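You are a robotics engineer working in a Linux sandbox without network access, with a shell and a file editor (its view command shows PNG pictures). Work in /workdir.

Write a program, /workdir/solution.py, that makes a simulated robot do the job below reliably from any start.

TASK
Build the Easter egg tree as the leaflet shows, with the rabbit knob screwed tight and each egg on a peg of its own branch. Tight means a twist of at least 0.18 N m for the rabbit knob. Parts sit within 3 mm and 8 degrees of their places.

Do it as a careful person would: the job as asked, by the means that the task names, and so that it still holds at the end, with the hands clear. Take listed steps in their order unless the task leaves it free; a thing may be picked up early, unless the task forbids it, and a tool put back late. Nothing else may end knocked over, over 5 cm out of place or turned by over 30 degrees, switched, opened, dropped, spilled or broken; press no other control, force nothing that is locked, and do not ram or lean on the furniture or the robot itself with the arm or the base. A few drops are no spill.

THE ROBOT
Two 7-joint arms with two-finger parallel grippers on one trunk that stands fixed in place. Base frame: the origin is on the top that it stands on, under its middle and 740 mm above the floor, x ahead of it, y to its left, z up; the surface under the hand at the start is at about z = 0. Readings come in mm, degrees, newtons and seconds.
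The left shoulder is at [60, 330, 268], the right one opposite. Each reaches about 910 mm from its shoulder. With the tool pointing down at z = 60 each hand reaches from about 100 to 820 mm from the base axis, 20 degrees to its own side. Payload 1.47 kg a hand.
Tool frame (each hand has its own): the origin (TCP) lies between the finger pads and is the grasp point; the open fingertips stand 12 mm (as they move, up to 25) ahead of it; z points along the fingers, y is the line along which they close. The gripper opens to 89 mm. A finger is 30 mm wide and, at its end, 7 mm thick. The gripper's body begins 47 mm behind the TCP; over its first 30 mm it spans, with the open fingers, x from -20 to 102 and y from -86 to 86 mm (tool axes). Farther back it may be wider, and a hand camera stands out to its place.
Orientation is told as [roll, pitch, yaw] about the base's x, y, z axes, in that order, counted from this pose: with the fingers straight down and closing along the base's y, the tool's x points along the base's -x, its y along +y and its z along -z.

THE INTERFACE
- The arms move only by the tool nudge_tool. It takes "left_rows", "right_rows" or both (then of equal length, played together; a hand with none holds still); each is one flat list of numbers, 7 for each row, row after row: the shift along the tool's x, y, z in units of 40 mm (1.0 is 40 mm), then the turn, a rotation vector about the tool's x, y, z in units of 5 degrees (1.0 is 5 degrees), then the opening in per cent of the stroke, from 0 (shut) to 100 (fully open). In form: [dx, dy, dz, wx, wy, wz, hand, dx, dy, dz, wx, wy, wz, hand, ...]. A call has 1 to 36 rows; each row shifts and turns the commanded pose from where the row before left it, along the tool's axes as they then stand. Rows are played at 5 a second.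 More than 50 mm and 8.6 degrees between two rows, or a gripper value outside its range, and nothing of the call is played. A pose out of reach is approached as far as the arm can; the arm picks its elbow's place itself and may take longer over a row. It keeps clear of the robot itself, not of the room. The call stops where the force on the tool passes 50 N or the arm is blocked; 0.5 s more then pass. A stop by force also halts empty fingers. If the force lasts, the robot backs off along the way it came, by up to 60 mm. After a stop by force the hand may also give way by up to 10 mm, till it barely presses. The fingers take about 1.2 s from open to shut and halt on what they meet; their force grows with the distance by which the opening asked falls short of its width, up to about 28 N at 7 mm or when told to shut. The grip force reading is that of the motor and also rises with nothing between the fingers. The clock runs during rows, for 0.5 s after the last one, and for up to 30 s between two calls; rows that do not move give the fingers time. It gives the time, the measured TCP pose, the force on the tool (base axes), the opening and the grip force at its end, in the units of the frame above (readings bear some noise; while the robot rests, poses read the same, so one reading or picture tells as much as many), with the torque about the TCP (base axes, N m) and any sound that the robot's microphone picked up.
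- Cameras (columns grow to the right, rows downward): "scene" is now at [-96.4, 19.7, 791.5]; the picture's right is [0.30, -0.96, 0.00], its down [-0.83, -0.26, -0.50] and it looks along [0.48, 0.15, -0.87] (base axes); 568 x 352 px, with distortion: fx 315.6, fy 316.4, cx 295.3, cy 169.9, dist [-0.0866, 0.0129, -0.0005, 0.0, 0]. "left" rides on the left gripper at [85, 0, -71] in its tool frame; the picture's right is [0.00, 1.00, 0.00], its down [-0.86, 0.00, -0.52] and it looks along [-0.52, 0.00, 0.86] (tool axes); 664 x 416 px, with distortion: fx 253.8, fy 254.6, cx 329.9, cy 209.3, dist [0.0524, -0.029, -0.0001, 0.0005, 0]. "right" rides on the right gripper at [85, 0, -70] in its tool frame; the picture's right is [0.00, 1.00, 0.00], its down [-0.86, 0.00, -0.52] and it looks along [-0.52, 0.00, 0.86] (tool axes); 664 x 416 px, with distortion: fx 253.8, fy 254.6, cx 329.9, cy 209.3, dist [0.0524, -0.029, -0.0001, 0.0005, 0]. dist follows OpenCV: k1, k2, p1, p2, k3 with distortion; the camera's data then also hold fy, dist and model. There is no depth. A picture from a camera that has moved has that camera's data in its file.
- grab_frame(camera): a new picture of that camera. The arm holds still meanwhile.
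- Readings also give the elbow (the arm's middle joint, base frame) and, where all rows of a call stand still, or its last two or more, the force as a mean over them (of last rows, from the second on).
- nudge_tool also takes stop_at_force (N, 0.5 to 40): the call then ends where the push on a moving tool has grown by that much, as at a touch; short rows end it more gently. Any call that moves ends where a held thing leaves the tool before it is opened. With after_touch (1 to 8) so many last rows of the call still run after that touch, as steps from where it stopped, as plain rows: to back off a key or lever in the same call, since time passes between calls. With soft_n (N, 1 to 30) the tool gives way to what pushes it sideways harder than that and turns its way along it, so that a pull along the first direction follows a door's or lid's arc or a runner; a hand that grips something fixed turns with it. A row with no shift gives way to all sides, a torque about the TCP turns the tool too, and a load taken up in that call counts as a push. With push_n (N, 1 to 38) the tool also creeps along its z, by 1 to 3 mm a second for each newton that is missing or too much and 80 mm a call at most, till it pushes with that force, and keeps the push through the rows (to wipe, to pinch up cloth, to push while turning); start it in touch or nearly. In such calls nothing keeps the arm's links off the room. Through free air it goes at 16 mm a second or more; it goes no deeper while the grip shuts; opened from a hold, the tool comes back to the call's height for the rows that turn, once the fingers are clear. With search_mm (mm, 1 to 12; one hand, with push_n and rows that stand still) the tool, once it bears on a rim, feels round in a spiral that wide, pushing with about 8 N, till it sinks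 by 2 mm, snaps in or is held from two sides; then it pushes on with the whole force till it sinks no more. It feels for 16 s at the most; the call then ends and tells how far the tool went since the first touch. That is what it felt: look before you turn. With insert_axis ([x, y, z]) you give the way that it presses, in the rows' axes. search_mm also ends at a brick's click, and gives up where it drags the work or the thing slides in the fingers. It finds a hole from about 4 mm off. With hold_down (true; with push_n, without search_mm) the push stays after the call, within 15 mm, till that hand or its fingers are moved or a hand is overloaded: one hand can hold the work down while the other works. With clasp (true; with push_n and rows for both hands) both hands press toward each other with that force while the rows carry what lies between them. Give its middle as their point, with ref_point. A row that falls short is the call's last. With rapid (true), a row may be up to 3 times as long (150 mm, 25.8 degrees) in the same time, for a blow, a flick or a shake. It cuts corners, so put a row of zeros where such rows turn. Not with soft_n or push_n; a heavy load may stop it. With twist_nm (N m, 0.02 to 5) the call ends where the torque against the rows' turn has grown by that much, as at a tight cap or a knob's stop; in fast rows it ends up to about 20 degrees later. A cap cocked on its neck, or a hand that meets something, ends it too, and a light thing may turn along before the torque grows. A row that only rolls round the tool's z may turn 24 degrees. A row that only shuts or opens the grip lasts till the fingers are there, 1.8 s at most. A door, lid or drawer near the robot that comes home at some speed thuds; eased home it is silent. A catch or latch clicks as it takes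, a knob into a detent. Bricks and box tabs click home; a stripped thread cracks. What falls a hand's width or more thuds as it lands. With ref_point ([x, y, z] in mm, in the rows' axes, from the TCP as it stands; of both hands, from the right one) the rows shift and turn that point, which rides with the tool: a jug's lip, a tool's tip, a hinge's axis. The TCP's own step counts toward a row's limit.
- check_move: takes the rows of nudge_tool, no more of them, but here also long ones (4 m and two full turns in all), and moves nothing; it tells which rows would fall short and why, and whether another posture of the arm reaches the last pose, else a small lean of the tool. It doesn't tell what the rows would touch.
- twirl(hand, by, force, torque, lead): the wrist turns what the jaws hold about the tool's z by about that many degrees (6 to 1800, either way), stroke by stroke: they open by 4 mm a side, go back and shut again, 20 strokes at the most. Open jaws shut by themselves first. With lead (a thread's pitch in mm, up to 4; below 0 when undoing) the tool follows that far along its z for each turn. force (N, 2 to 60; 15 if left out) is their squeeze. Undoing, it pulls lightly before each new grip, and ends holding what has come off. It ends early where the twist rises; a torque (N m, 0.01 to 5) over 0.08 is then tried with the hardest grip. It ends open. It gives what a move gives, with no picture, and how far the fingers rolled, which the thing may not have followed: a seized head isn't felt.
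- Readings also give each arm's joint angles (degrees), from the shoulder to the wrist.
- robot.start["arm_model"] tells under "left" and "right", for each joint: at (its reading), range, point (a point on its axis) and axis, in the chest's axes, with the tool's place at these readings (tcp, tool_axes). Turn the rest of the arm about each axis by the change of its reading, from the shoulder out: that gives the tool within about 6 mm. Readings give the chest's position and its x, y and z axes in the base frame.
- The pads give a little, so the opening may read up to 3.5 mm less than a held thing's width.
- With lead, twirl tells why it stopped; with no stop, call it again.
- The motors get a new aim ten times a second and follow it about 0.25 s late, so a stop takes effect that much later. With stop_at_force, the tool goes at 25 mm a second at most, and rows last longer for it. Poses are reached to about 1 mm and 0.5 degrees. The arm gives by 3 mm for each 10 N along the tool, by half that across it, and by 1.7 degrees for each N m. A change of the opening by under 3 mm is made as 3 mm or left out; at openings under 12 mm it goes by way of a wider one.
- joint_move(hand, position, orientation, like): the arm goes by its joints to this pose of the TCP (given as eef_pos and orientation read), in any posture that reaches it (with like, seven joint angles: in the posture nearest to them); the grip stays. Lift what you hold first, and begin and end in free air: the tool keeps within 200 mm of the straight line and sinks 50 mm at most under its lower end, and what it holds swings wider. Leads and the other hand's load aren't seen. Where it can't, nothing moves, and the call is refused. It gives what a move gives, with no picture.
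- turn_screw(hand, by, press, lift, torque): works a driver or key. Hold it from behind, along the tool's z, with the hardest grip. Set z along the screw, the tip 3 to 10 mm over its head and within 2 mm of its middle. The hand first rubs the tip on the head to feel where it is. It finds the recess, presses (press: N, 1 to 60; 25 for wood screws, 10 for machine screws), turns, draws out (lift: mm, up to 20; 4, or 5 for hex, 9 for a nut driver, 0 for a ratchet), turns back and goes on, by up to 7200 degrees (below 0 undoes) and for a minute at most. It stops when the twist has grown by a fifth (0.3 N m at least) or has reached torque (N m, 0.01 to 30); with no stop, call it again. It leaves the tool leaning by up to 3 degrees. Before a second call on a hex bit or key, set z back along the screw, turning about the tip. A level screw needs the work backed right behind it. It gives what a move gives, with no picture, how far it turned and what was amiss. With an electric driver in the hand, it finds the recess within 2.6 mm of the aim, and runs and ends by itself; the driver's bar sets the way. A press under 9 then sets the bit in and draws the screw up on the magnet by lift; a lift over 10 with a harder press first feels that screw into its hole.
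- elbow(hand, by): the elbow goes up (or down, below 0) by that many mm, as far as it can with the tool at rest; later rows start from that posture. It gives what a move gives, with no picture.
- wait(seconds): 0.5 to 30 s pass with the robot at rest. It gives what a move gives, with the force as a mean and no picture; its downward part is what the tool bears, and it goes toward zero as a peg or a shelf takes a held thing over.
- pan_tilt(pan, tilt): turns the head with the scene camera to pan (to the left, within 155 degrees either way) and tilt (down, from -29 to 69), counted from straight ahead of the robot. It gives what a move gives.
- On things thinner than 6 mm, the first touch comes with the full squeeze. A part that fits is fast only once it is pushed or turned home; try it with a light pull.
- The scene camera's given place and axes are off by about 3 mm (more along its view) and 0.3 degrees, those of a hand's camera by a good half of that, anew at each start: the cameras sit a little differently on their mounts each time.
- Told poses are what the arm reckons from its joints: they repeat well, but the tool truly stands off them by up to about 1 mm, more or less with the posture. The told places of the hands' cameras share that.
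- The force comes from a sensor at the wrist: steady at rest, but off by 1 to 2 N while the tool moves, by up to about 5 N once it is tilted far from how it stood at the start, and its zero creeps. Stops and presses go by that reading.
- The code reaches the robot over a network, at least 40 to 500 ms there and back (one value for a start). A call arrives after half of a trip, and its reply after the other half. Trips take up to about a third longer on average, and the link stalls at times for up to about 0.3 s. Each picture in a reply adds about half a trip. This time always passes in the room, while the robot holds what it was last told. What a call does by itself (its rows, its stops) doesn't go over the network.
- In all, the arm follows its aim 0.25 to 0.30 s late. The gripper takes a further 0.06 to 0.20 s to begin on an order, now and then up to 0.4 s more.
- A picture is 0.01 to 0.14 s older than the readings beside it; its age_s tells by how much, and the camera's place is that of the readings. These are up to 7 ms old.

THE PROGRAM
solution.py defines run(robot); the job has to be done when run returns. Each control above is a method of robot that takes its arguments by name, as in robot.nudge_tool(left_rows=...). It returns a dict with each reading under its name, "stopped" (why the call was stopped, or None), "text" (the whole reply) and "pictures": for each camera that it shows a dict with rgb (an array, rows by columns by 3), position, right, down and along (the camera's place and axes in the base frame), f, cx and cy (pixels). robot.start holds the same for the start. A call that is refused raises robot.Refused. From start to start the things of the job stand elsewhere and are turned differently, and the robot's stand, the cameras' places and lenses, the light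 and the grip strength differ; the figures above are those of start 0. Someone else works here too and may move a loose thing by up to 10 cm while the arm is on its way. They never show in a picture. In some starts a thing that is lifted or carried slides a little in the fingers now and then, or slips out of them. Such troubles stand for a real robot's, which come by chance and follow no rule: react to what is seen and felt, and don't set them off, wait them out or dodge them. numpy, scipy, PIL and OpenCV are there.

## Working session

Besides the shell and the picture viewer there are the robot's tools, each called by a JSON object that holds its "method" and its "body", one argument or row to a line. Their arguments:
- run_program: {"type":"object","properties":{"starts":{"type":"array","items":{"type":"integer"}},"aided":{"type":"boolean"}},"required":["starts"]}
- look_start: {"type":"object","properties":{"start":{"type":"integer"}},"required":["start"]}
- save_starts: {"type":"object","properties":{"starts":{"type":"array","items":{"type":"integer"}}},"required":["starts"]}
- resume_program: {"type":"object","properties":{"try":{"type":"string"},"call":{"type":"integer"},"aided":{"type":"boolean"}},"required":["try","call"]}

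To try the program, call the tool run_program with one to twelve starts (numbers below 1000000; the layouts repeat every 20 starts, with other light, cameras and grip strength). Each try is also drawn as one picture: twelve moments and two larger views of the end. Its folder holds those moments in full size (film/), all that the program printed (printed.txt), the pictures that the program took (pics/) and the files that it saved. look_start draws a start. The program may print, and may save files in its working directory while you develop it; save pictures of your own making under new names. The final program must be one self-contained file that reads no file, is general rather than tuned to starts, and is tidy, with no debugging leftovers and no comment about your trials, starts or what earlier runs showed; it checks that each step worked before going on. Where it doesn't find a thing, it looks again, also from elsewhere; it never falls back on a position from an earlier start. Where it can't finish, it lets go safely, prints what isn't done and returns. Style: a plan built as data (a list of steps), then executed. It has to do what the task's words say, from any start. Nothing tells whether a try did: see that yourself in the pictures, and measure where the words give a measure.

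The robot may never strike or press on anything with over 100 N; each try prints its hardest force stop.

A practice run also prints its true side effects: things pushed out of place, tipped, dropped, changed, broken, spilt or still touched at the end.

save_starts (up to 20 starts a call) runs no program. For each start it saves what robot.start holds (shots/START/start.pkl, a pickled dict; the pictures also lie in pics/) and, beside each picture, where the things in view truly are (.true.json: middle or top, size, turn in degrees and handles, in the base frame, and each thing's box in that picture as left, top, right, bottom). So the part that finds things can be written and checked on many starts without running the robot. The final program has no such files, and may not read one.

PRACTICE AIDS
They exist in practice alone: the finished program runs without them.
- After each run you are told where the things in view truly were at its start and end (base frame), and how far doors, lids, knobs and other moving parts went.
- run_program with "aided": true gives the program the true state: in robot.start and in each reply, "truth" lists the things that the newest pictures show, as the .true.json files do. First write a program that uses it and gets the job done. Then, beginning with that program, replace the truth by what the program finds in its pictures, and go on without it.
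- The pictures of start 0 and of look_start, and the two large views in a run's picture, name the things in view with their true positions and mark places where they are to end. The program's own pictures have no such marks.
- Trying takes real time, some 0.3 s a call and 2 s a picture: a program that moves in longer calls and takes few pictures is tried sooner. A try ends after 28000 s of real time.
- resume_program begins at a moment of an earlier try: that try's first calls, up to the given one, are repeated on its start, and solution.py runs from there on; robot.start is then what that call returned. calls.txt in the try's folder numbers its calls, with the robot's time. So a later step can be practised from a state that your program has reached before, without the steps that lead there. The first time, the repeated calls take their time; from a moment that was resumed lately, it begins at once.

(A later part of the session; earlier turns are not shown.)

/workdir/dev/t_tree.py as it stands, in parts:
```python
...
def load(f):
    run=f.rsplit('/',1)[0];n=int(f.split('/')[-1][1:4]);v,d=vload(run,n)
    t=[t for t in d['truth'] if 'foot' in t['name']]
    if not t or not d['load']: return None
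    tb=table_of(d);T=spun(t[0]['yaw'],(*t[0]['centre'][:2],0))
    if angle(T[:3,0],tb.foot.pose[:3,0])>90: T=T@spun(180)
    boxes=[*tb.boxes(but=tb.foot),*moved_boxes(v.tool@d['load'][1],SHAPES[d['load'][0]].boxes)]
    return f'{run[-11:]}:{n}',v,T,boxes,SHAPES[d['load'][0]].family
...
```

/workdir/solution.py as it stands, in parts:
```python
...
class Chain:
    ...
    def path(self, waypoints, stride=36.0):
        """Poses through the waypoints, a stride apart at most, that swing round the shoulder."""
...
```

View /tmp/ends046.png

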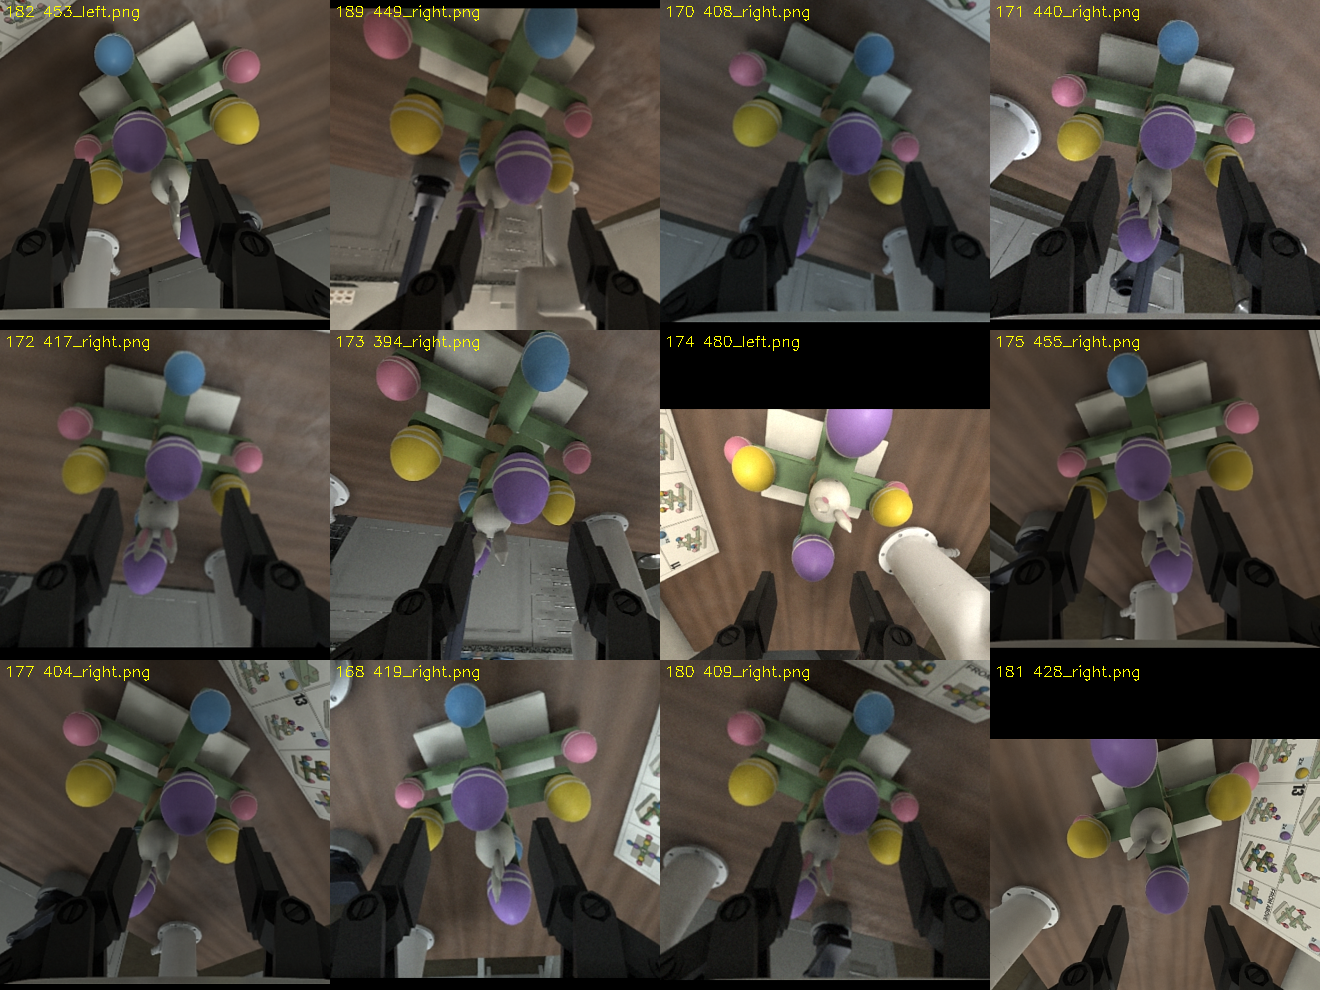

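```bash
cd /workdir; grep -n "SNUG\b.*=\|TIGHT.*=" solution.py; grep -n "def twist" -A22 solution.py; sed -n 1,60p runs/046_start174/calls.txt | tr '\n' ';'; echo; grep -n -i "open(\|imwrite\|truth\|start [0-9]\|debug" solution.py | head
```

```text
2010:SNUG, TIGHT, STEADYING_PUSH = 0.07, 0.27, 7
1226:    def twist(self, degrees, torque, push):
1227-        """Slowly turns what lies between the fingers, pressing it down; tells whether the twist rose to the torque."""
1228-        opening = self.grip
1229-        self.set_grip(0)
1230-        stopped = self.play([self.aim @ spun(max(turned, 0)) for turned in range(-4, degrees, 4)],
1231-                            push_n=push, twist_nm=torque)
1232-        self.aim = self.tool
1233-        self.set_grip(opening)
1234-        return "torque" in (stopped or "")
1235-
1236-    def check_load(self):
1237-        if self.load and self.opening < EMPTY_GRIP:
1238-            part = self.let_go()
1239-            raise Trouble(f"the {part.kind} slipped out of the {self.side} hand")
1240-
1241-    def let_go(self):
1242-        """Opens the fingers a little, and gives the part where it was held."""
1243-        held, self.load = self.load, None
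1244-        part = Thing(held.kind, self.tool @ held.pose, 300)
1245-        self.set_grip(span(held.shape, inverse(held.pose)) + FINGER_ROOM)
1246-        return part
1247-
1248-    def holding_at(self, target):
1 7.8 s nudge_tool;2 11.4 s joint_move;3 14.9 s joint_move;4 16.3 s pan_tilt;5 16.4 s grab_frame;6 19.7 s joint_move;7 19.8 s grab_frame;8 28.6 s joint_move;9 31.8 s joint_move;10 35.9 s nudge_tool;11 36.1 s grab_frame;12 41.7 s nudge_tool;13 45.4 s joint_move;14 46.6 s pan_tilt;15 46.7 s grab_frame;16 59.1 s joint_move;17 62.4 s nudge_tool;18 62.6 s grab_frame;19 63.5 s grab_frame;20 67.8 s nudge_tool;21 71.3 s joint_move;22 72.5 s pan_tilt;23 72.6 s grab_frame;24 83.4 s joint_move;25 87.3 s nudge_tool;26 89.2 s nudge_tool;27 89.3 s grab_frame;28 92.4 s nudge_tool;29 95.0 s nudge_tool;30 96.7 s nudge_tool;31 98.3 s nudge_tool;32 102.0 s nudge_tool;33 102.2 s grab_frame;34 106.8 s nudge_tool;35 108.3 s nudge_tool;36 109.9 s nudge_tool;37 117.1 s nudge_tool;38 118.5 s joint_move;39 121.9 s nudge_tool;40 123.6 s nudge_tool;41 123.7 s grab_frame;42 126.1 s nudge_tool;43 128.7 s nudge_tool;44 130.4 s nudge_tool;45 132.1 s nudge_tool;46 135.1 s nudge_tool;47 135.3 s grab_frame;48 139.8 s nudge_tool;49 141.3 s nudge_tool;50 143.0 s nudge_tool;51 146.5 s nudge_tool;52 147.8 s joint_move;53 151.1 s nudge_tool;54 153.0 s nudge_tool;55 153.1 s grab_frame;56 156.3 s nudge_tool;57 159.1 s nudge_tool;58 160.8 s nudge_tool;59 162.5 s nudge_tool;60 165.9 s nudge_tool;
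```

```bash
cd /workdir; ls runs/046_start174/pics | grep png | head -40 | tr '\n' ' '; cat > /tmp/m2.py <<'EOF'
import glob, os, cv2, numpy as np
d='runs/046_start174/'
fs=sorted(glob.glob(d+'pics/*.png'))[:26]
fs=[f for f in fs if not os.path.basename(f).startswith('000')][:18]+[d+'film/01_42s.png',d+'film/02_89s.png']
T=[]
for f in fs:
    t=cv2.resize(cv2.imread(f),(380,238),interpolation=cv2.INTER_AREA)
    cv2.putText(t,os.path.basename(f),(4,16),0,0.5,(0,255,255),1); T.append(t)
while len(T)%4: T.append(np.zeros_like(T[0]))
cv2.imwrite('/tmp/early174.png',np.vstack([np.hstack(T[i:i+4]) for i in range(0,len(T),4)]))
EOF
python3 /tmp/m2.py; grep -n "def shift_foot" -A26 solution.py; grep -n "def site_room" -A16 solution.py
```

```text
000_left.png 000_right.png 000_scene.png 007_scene.png 009_left.png 015_right.png 020_scene.png 024_right.png 025_right.png 030_scene.png 036_left.png 044_left.png 055_left.png 062_left.png 072_left.png 080_left.png 088_left.png 094_left.png 101_left.png 109_left.png 115_left.png 122_left.png 131_left.png 136_left.png 143_left.png 151_left.png 157_left.png 163_left.png 174_left.png 181_right.png 188_right.png 194_right.png 201_left.png 207_left.png 214_left.png 219_left.png 226_left.png 236_right.png 242_right.png 252_left.png 1923:    def shift_foot(self, move):
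1924-        """Takes the foot by its post and sets it down a little way off."""
1925-        hand, foot = move.hand, move.thing
1926-        self.approach(move)
1927-        self.measure_tree(self.look(hand))
1928-        tool, place = (grasp_like(move, T) for T in (foot.pose, move.place @ inverse(move.grasp)))
1929-        self.close_in(move, foot, tool)
1930-        hand.set_grip(0)
1931-        try:
1932-            hand.go(shifted(tool, 8 * Z), shifted(place, 8 * Z), stride=4)
1933-            hand.feel([(shifted(place, -2 * Z), 1.2)], 5)
1934-        finally:
1935-            self.table.move_tree(Thing("foot", spun(heading(hand.tool[:3, 1]) - 90, hand.tool[:3, 3] * (1, 1, 0))))
1936-            hand.set_grip(foot.shape.width + FINGER_ROOM)
1937-        hand.shift(move.lift)
1938-        self.measure_tree(self.look(hand))
1939-
1940-    def set_aside(self, hand):
1941-        """Sets the load down on a free spot, or else back where it came from."""
1942-        place = self.planner.way_down(hand)
1943-        if place is not None:
1944-            with contextlib.suppress(Trouble):
1945-                self.set_down(hand, place)
1946-        if hand.load:
1947-            self.set_down(hand, self.move.pick)
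1948-
1949-    def lower(self, hand):
1646:    def site_room(self, T):
1647-        """The room for the hand over the outermost pegs, were the foot at this pose."""
1648-        spots, columns = apply(T, OVER_PEGS), np.concatenate([hand.chain.column_balls() for hand in self.hands])
1649-        return min((cdist(spots, columns[:, :3]) - columns[:, 3]).min(),
1650-                   box_gaps(spots, [*self.table.fixtures, *MAST_BOXES]).min())
1651-
1652-    def foot_move(self):
1653-        """A short move that takes the foot away from a cramped site; None if there is no need or no way."""
1654-        foot = self.table.foot
1655-        if self.site_room(foot.pose) > SITE_ROOM:
1656-            return None
1657-        around = self.obstacles(but=foot)
1658-        steps = itertools.product((0, 12, -12, 24, -24), (20, 42), range(0, 360, 30))
1659-        ways = ([shifted(foot.pose @ spun(share * degrees), apply(spun(direction), (share * far, 0, 12)))
1660-                 for share in (0.5, 1)] for degrees, far, direction in steps)
1661-        sites = [shifted(way[-1], -12 * Z) for way in ways if around.gaps(way, foot.shape.boxes).min() > 8]
1662-        site = max([foot.pose, *sites], key=self.site_room)
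```

View /tmp/early174.png

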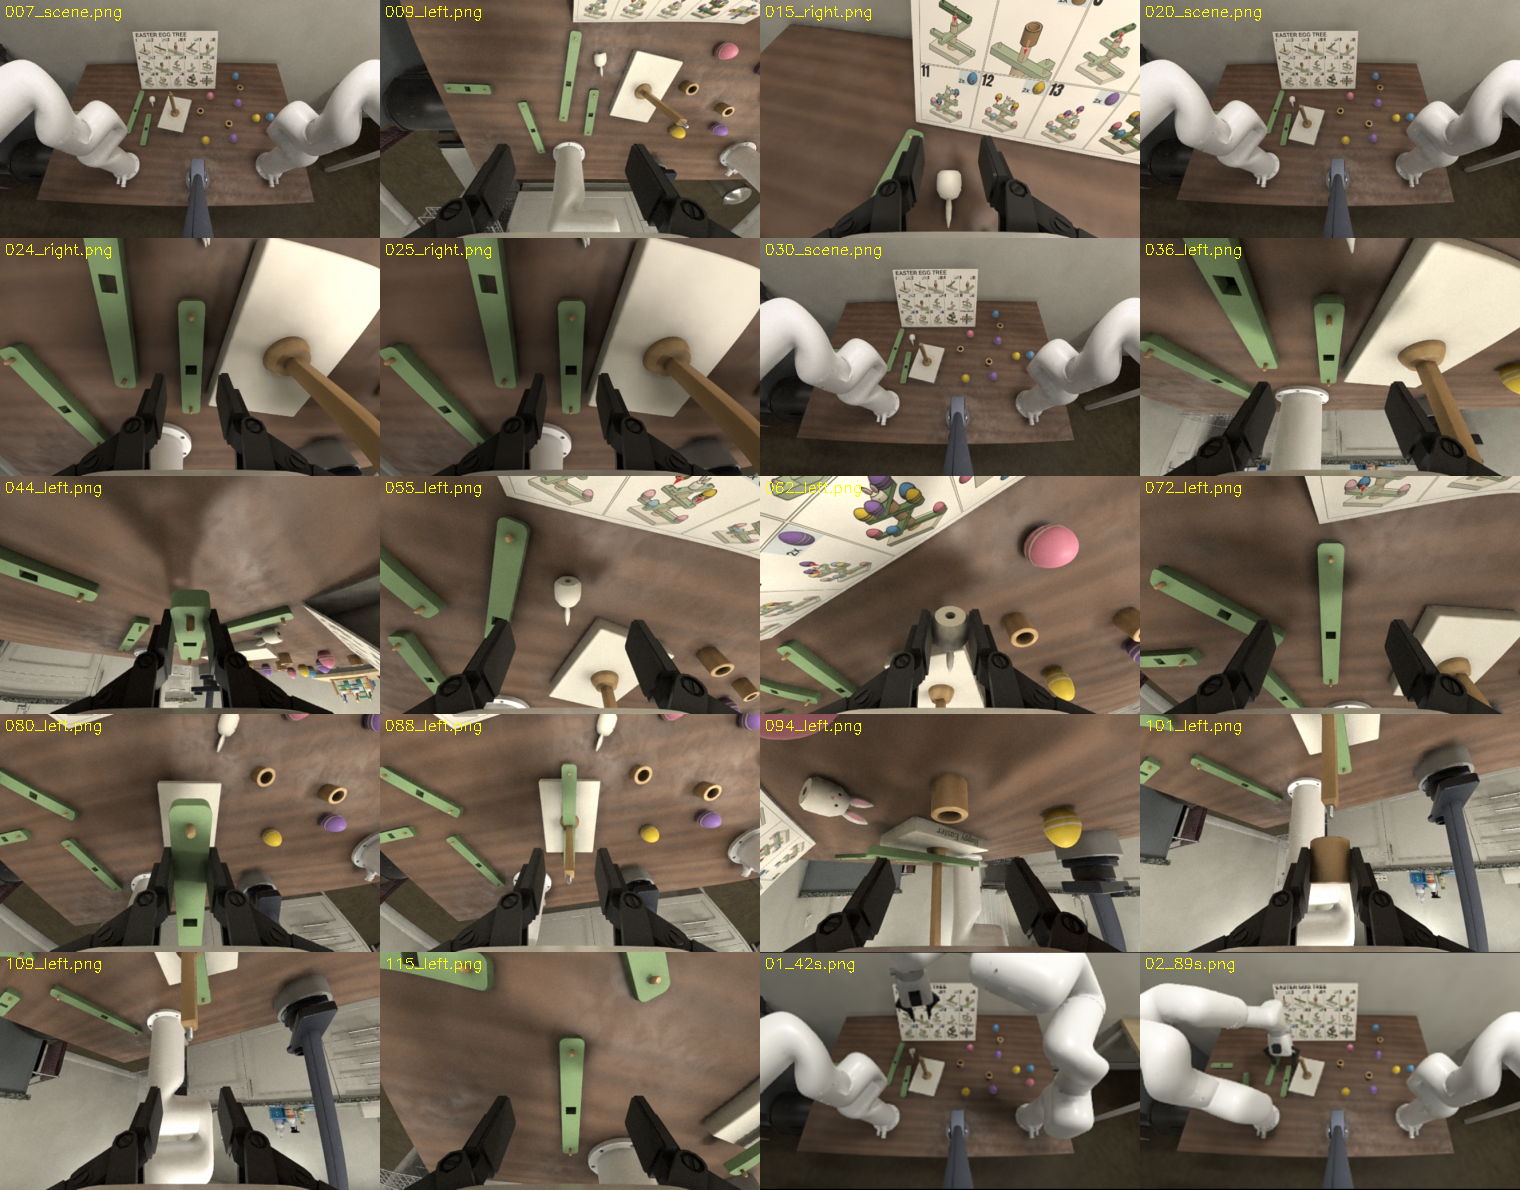

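```bash
cd /workdir; cat runs/046_start174/pics/015_right.json | tr -d ' \n' | cut -c1-700; echo; python3 - <<'EOF'
import json, numpy as np
c=json.load(open('runs/046_start174/pics/015_right.json'))
p,r,d,a=(np.array(c[k]) for k in ('position','right','down','along'))
Rc=np.array([[0,1,0],[-0.857,0,-0.515],[-0.515,0,0.857]]).T
R=np.c_[r,d,a]@np.linalg.inv(Rc)
tcp=p-R@np.array([85,0,-70.])
print('tcp',tcp.round(),'\naxes\n',R.round(2))
for name,f in (('old',(324,116)),('new',(261,152))):
    top=np.array([*f,210.]); print(name,'post top in tool frame',(R.T@(top-tcp)).round())
EOF
head -8 runs/046_start174/printed.txt | cut -c1-220; grep -n "def approach" -A22 solution.py
```

```text
{"position":[400.8,240.4,222.4],"right":[0.2073,-0.9783,-0.0098],"down":[-0.8761,-0.1812,-0.4469],"along":[0.4354,0.1013,-0.8945],"f":253.8,"cx":329.9,"cy":209.3,"fy":254.6,"dist":[0.0524,-0.029,-0.0001,0.0005,0],"model":"radial","age_s":0.075}

tcp [414. 244. 113.] 
axes
 [[ 0.53  0.21  0.82]
 [ 0.1  -0.98  0.18]
 [ 0.84 -0.01 -0.54]]
old post top in tool frame [  21.  106. -149.]
new post top in tool frame [  -8.   58. -195.]
Done: survey
Done: site foot
Setback in step 'make room': the right hand did not arrive: stopped in row 13 (right hand): the arm was blocked; the commanded pose is now the measured one
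Done: site foot
Setback in step 'make room': there is no room to take the short branch
Done: site foot
Done: make room
Done: put on longest branch
1418:    def approaches(self, thing, poses, hold, rise=None):
1419-        """For each hand, the ways in which it can come down to a grasp of a part at one of these poses."""
1420-        shape, still, screens = thing.shape, self.obstacles(but=thing), self.table.boxes(but=thing)
1421-        boxes, clear = hand_boxes(span(shape, hold.pose) + FINGER_ROOM), []
1422-        for T, spin in itertools.product(poses, shape.spins):
1423-            tool, middle = T @ spun(spin) @ hold.pose, apply(T, (0, 0, shape.middle))
1424-            if abs(tool[2, 1]) < 0.1 and tool[2, 2] < -0.35 and (tool[2, 2] > -0.93 or not hold.slanting):
1425-                lift = rise * Z if rise else lift_off(thing, tool, hold.slanting)
1426-                cost = crowding(still.gaps(straight(tool, lift), boxes))
1427-                if cost < np.inf:
1428-                    cost += 3 * blind_spots(tool, middle, lift, screens) + np.linalg.norm(middle - thing.middle) / 400
1429-                    clear.append((cost, tool, lift))
1430-        result = {hand: [] for hand in self.hands}
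1431-        for hand in self.hands if clear else ():
1432-            ends = [end for _, tool, lift in clear for end in (tool, shifted(tool, lift))]
1433-            strains = self.strain(hand, ends, self.obstacles(hand, thing)).reshape(-1, 2).max(1)
1434-            ways = (Approach(cost + strain + self.doubt(hand, tool), tool, hand.chain.polar(tool)[3], lift)
1435-                    for (cost, tool, lift), strain in zip(clear, strains) if strain < np.inf)
1436-            result[hand] = sorted(ways, key=lambda a: a.cost)
1437-        return result
1438-
1439-    @staticmethod
1440-    def strain(hand, tools, obstacles):
--
1846:    def approach(self, move):
1847-        """Brings the hand over the part of a move, wide open if there is room."""
1848-        hand, self.move = move.hand, move
1849-        self.swing_to(hand, move.gate, move.posture, move.aside)
1850-        hand.grip = span(move.thing.shape, move.grasp) + FINGER_ROOM
1851-        self.drive(hand, shifted(move.pick, move.lift))
1852-        first_stretch = straight(hand.aim, -20 * unit(move.lift))
1853-        if self.planner.obstacles(hand).gaps(first_stretch, finger_boxes(FULL_OPENING)).min() > 12:
1854-            hand.set_grip(FULL_OPENING)
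1855-
1856-    def close_in(self, move, part, tool):
1857-        """Lowers the fingers to both sides of a part."""
1858-        hand, waiting = move.hand, shifted(tool, move.lift)
1859-        hand.grip = span(part.shape, move.grasp) + FINGER_ROOM
1860-        if self.planner.obstacles(but=part).gaps(straight(tool, move.lift), hand_boxes(hand.grip)).min() < 1:
1861-            raise Trouble(f"there is no room to take the {part.kind}")
1862-        hand.go(waiting, shifted(waiting, -20 * unit(move.lift)), stride=12)
1863-        if hand.feel([(tool, 5), (tool, 5)], 5):
1864-            raise Trouble(f"the hand touched something beside the {part.kind}")
1865-
1866-    def reach(self, move):
1867-        """Goes to the part, looks at it closely and lowers the fingers round it; gives it and the tool's pose."""
1868-        thing = move.thing
```

View /workdir/runs/046_start174/film/01_42s.png

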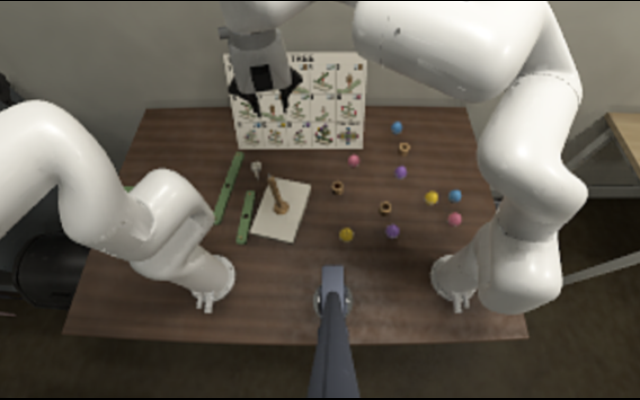

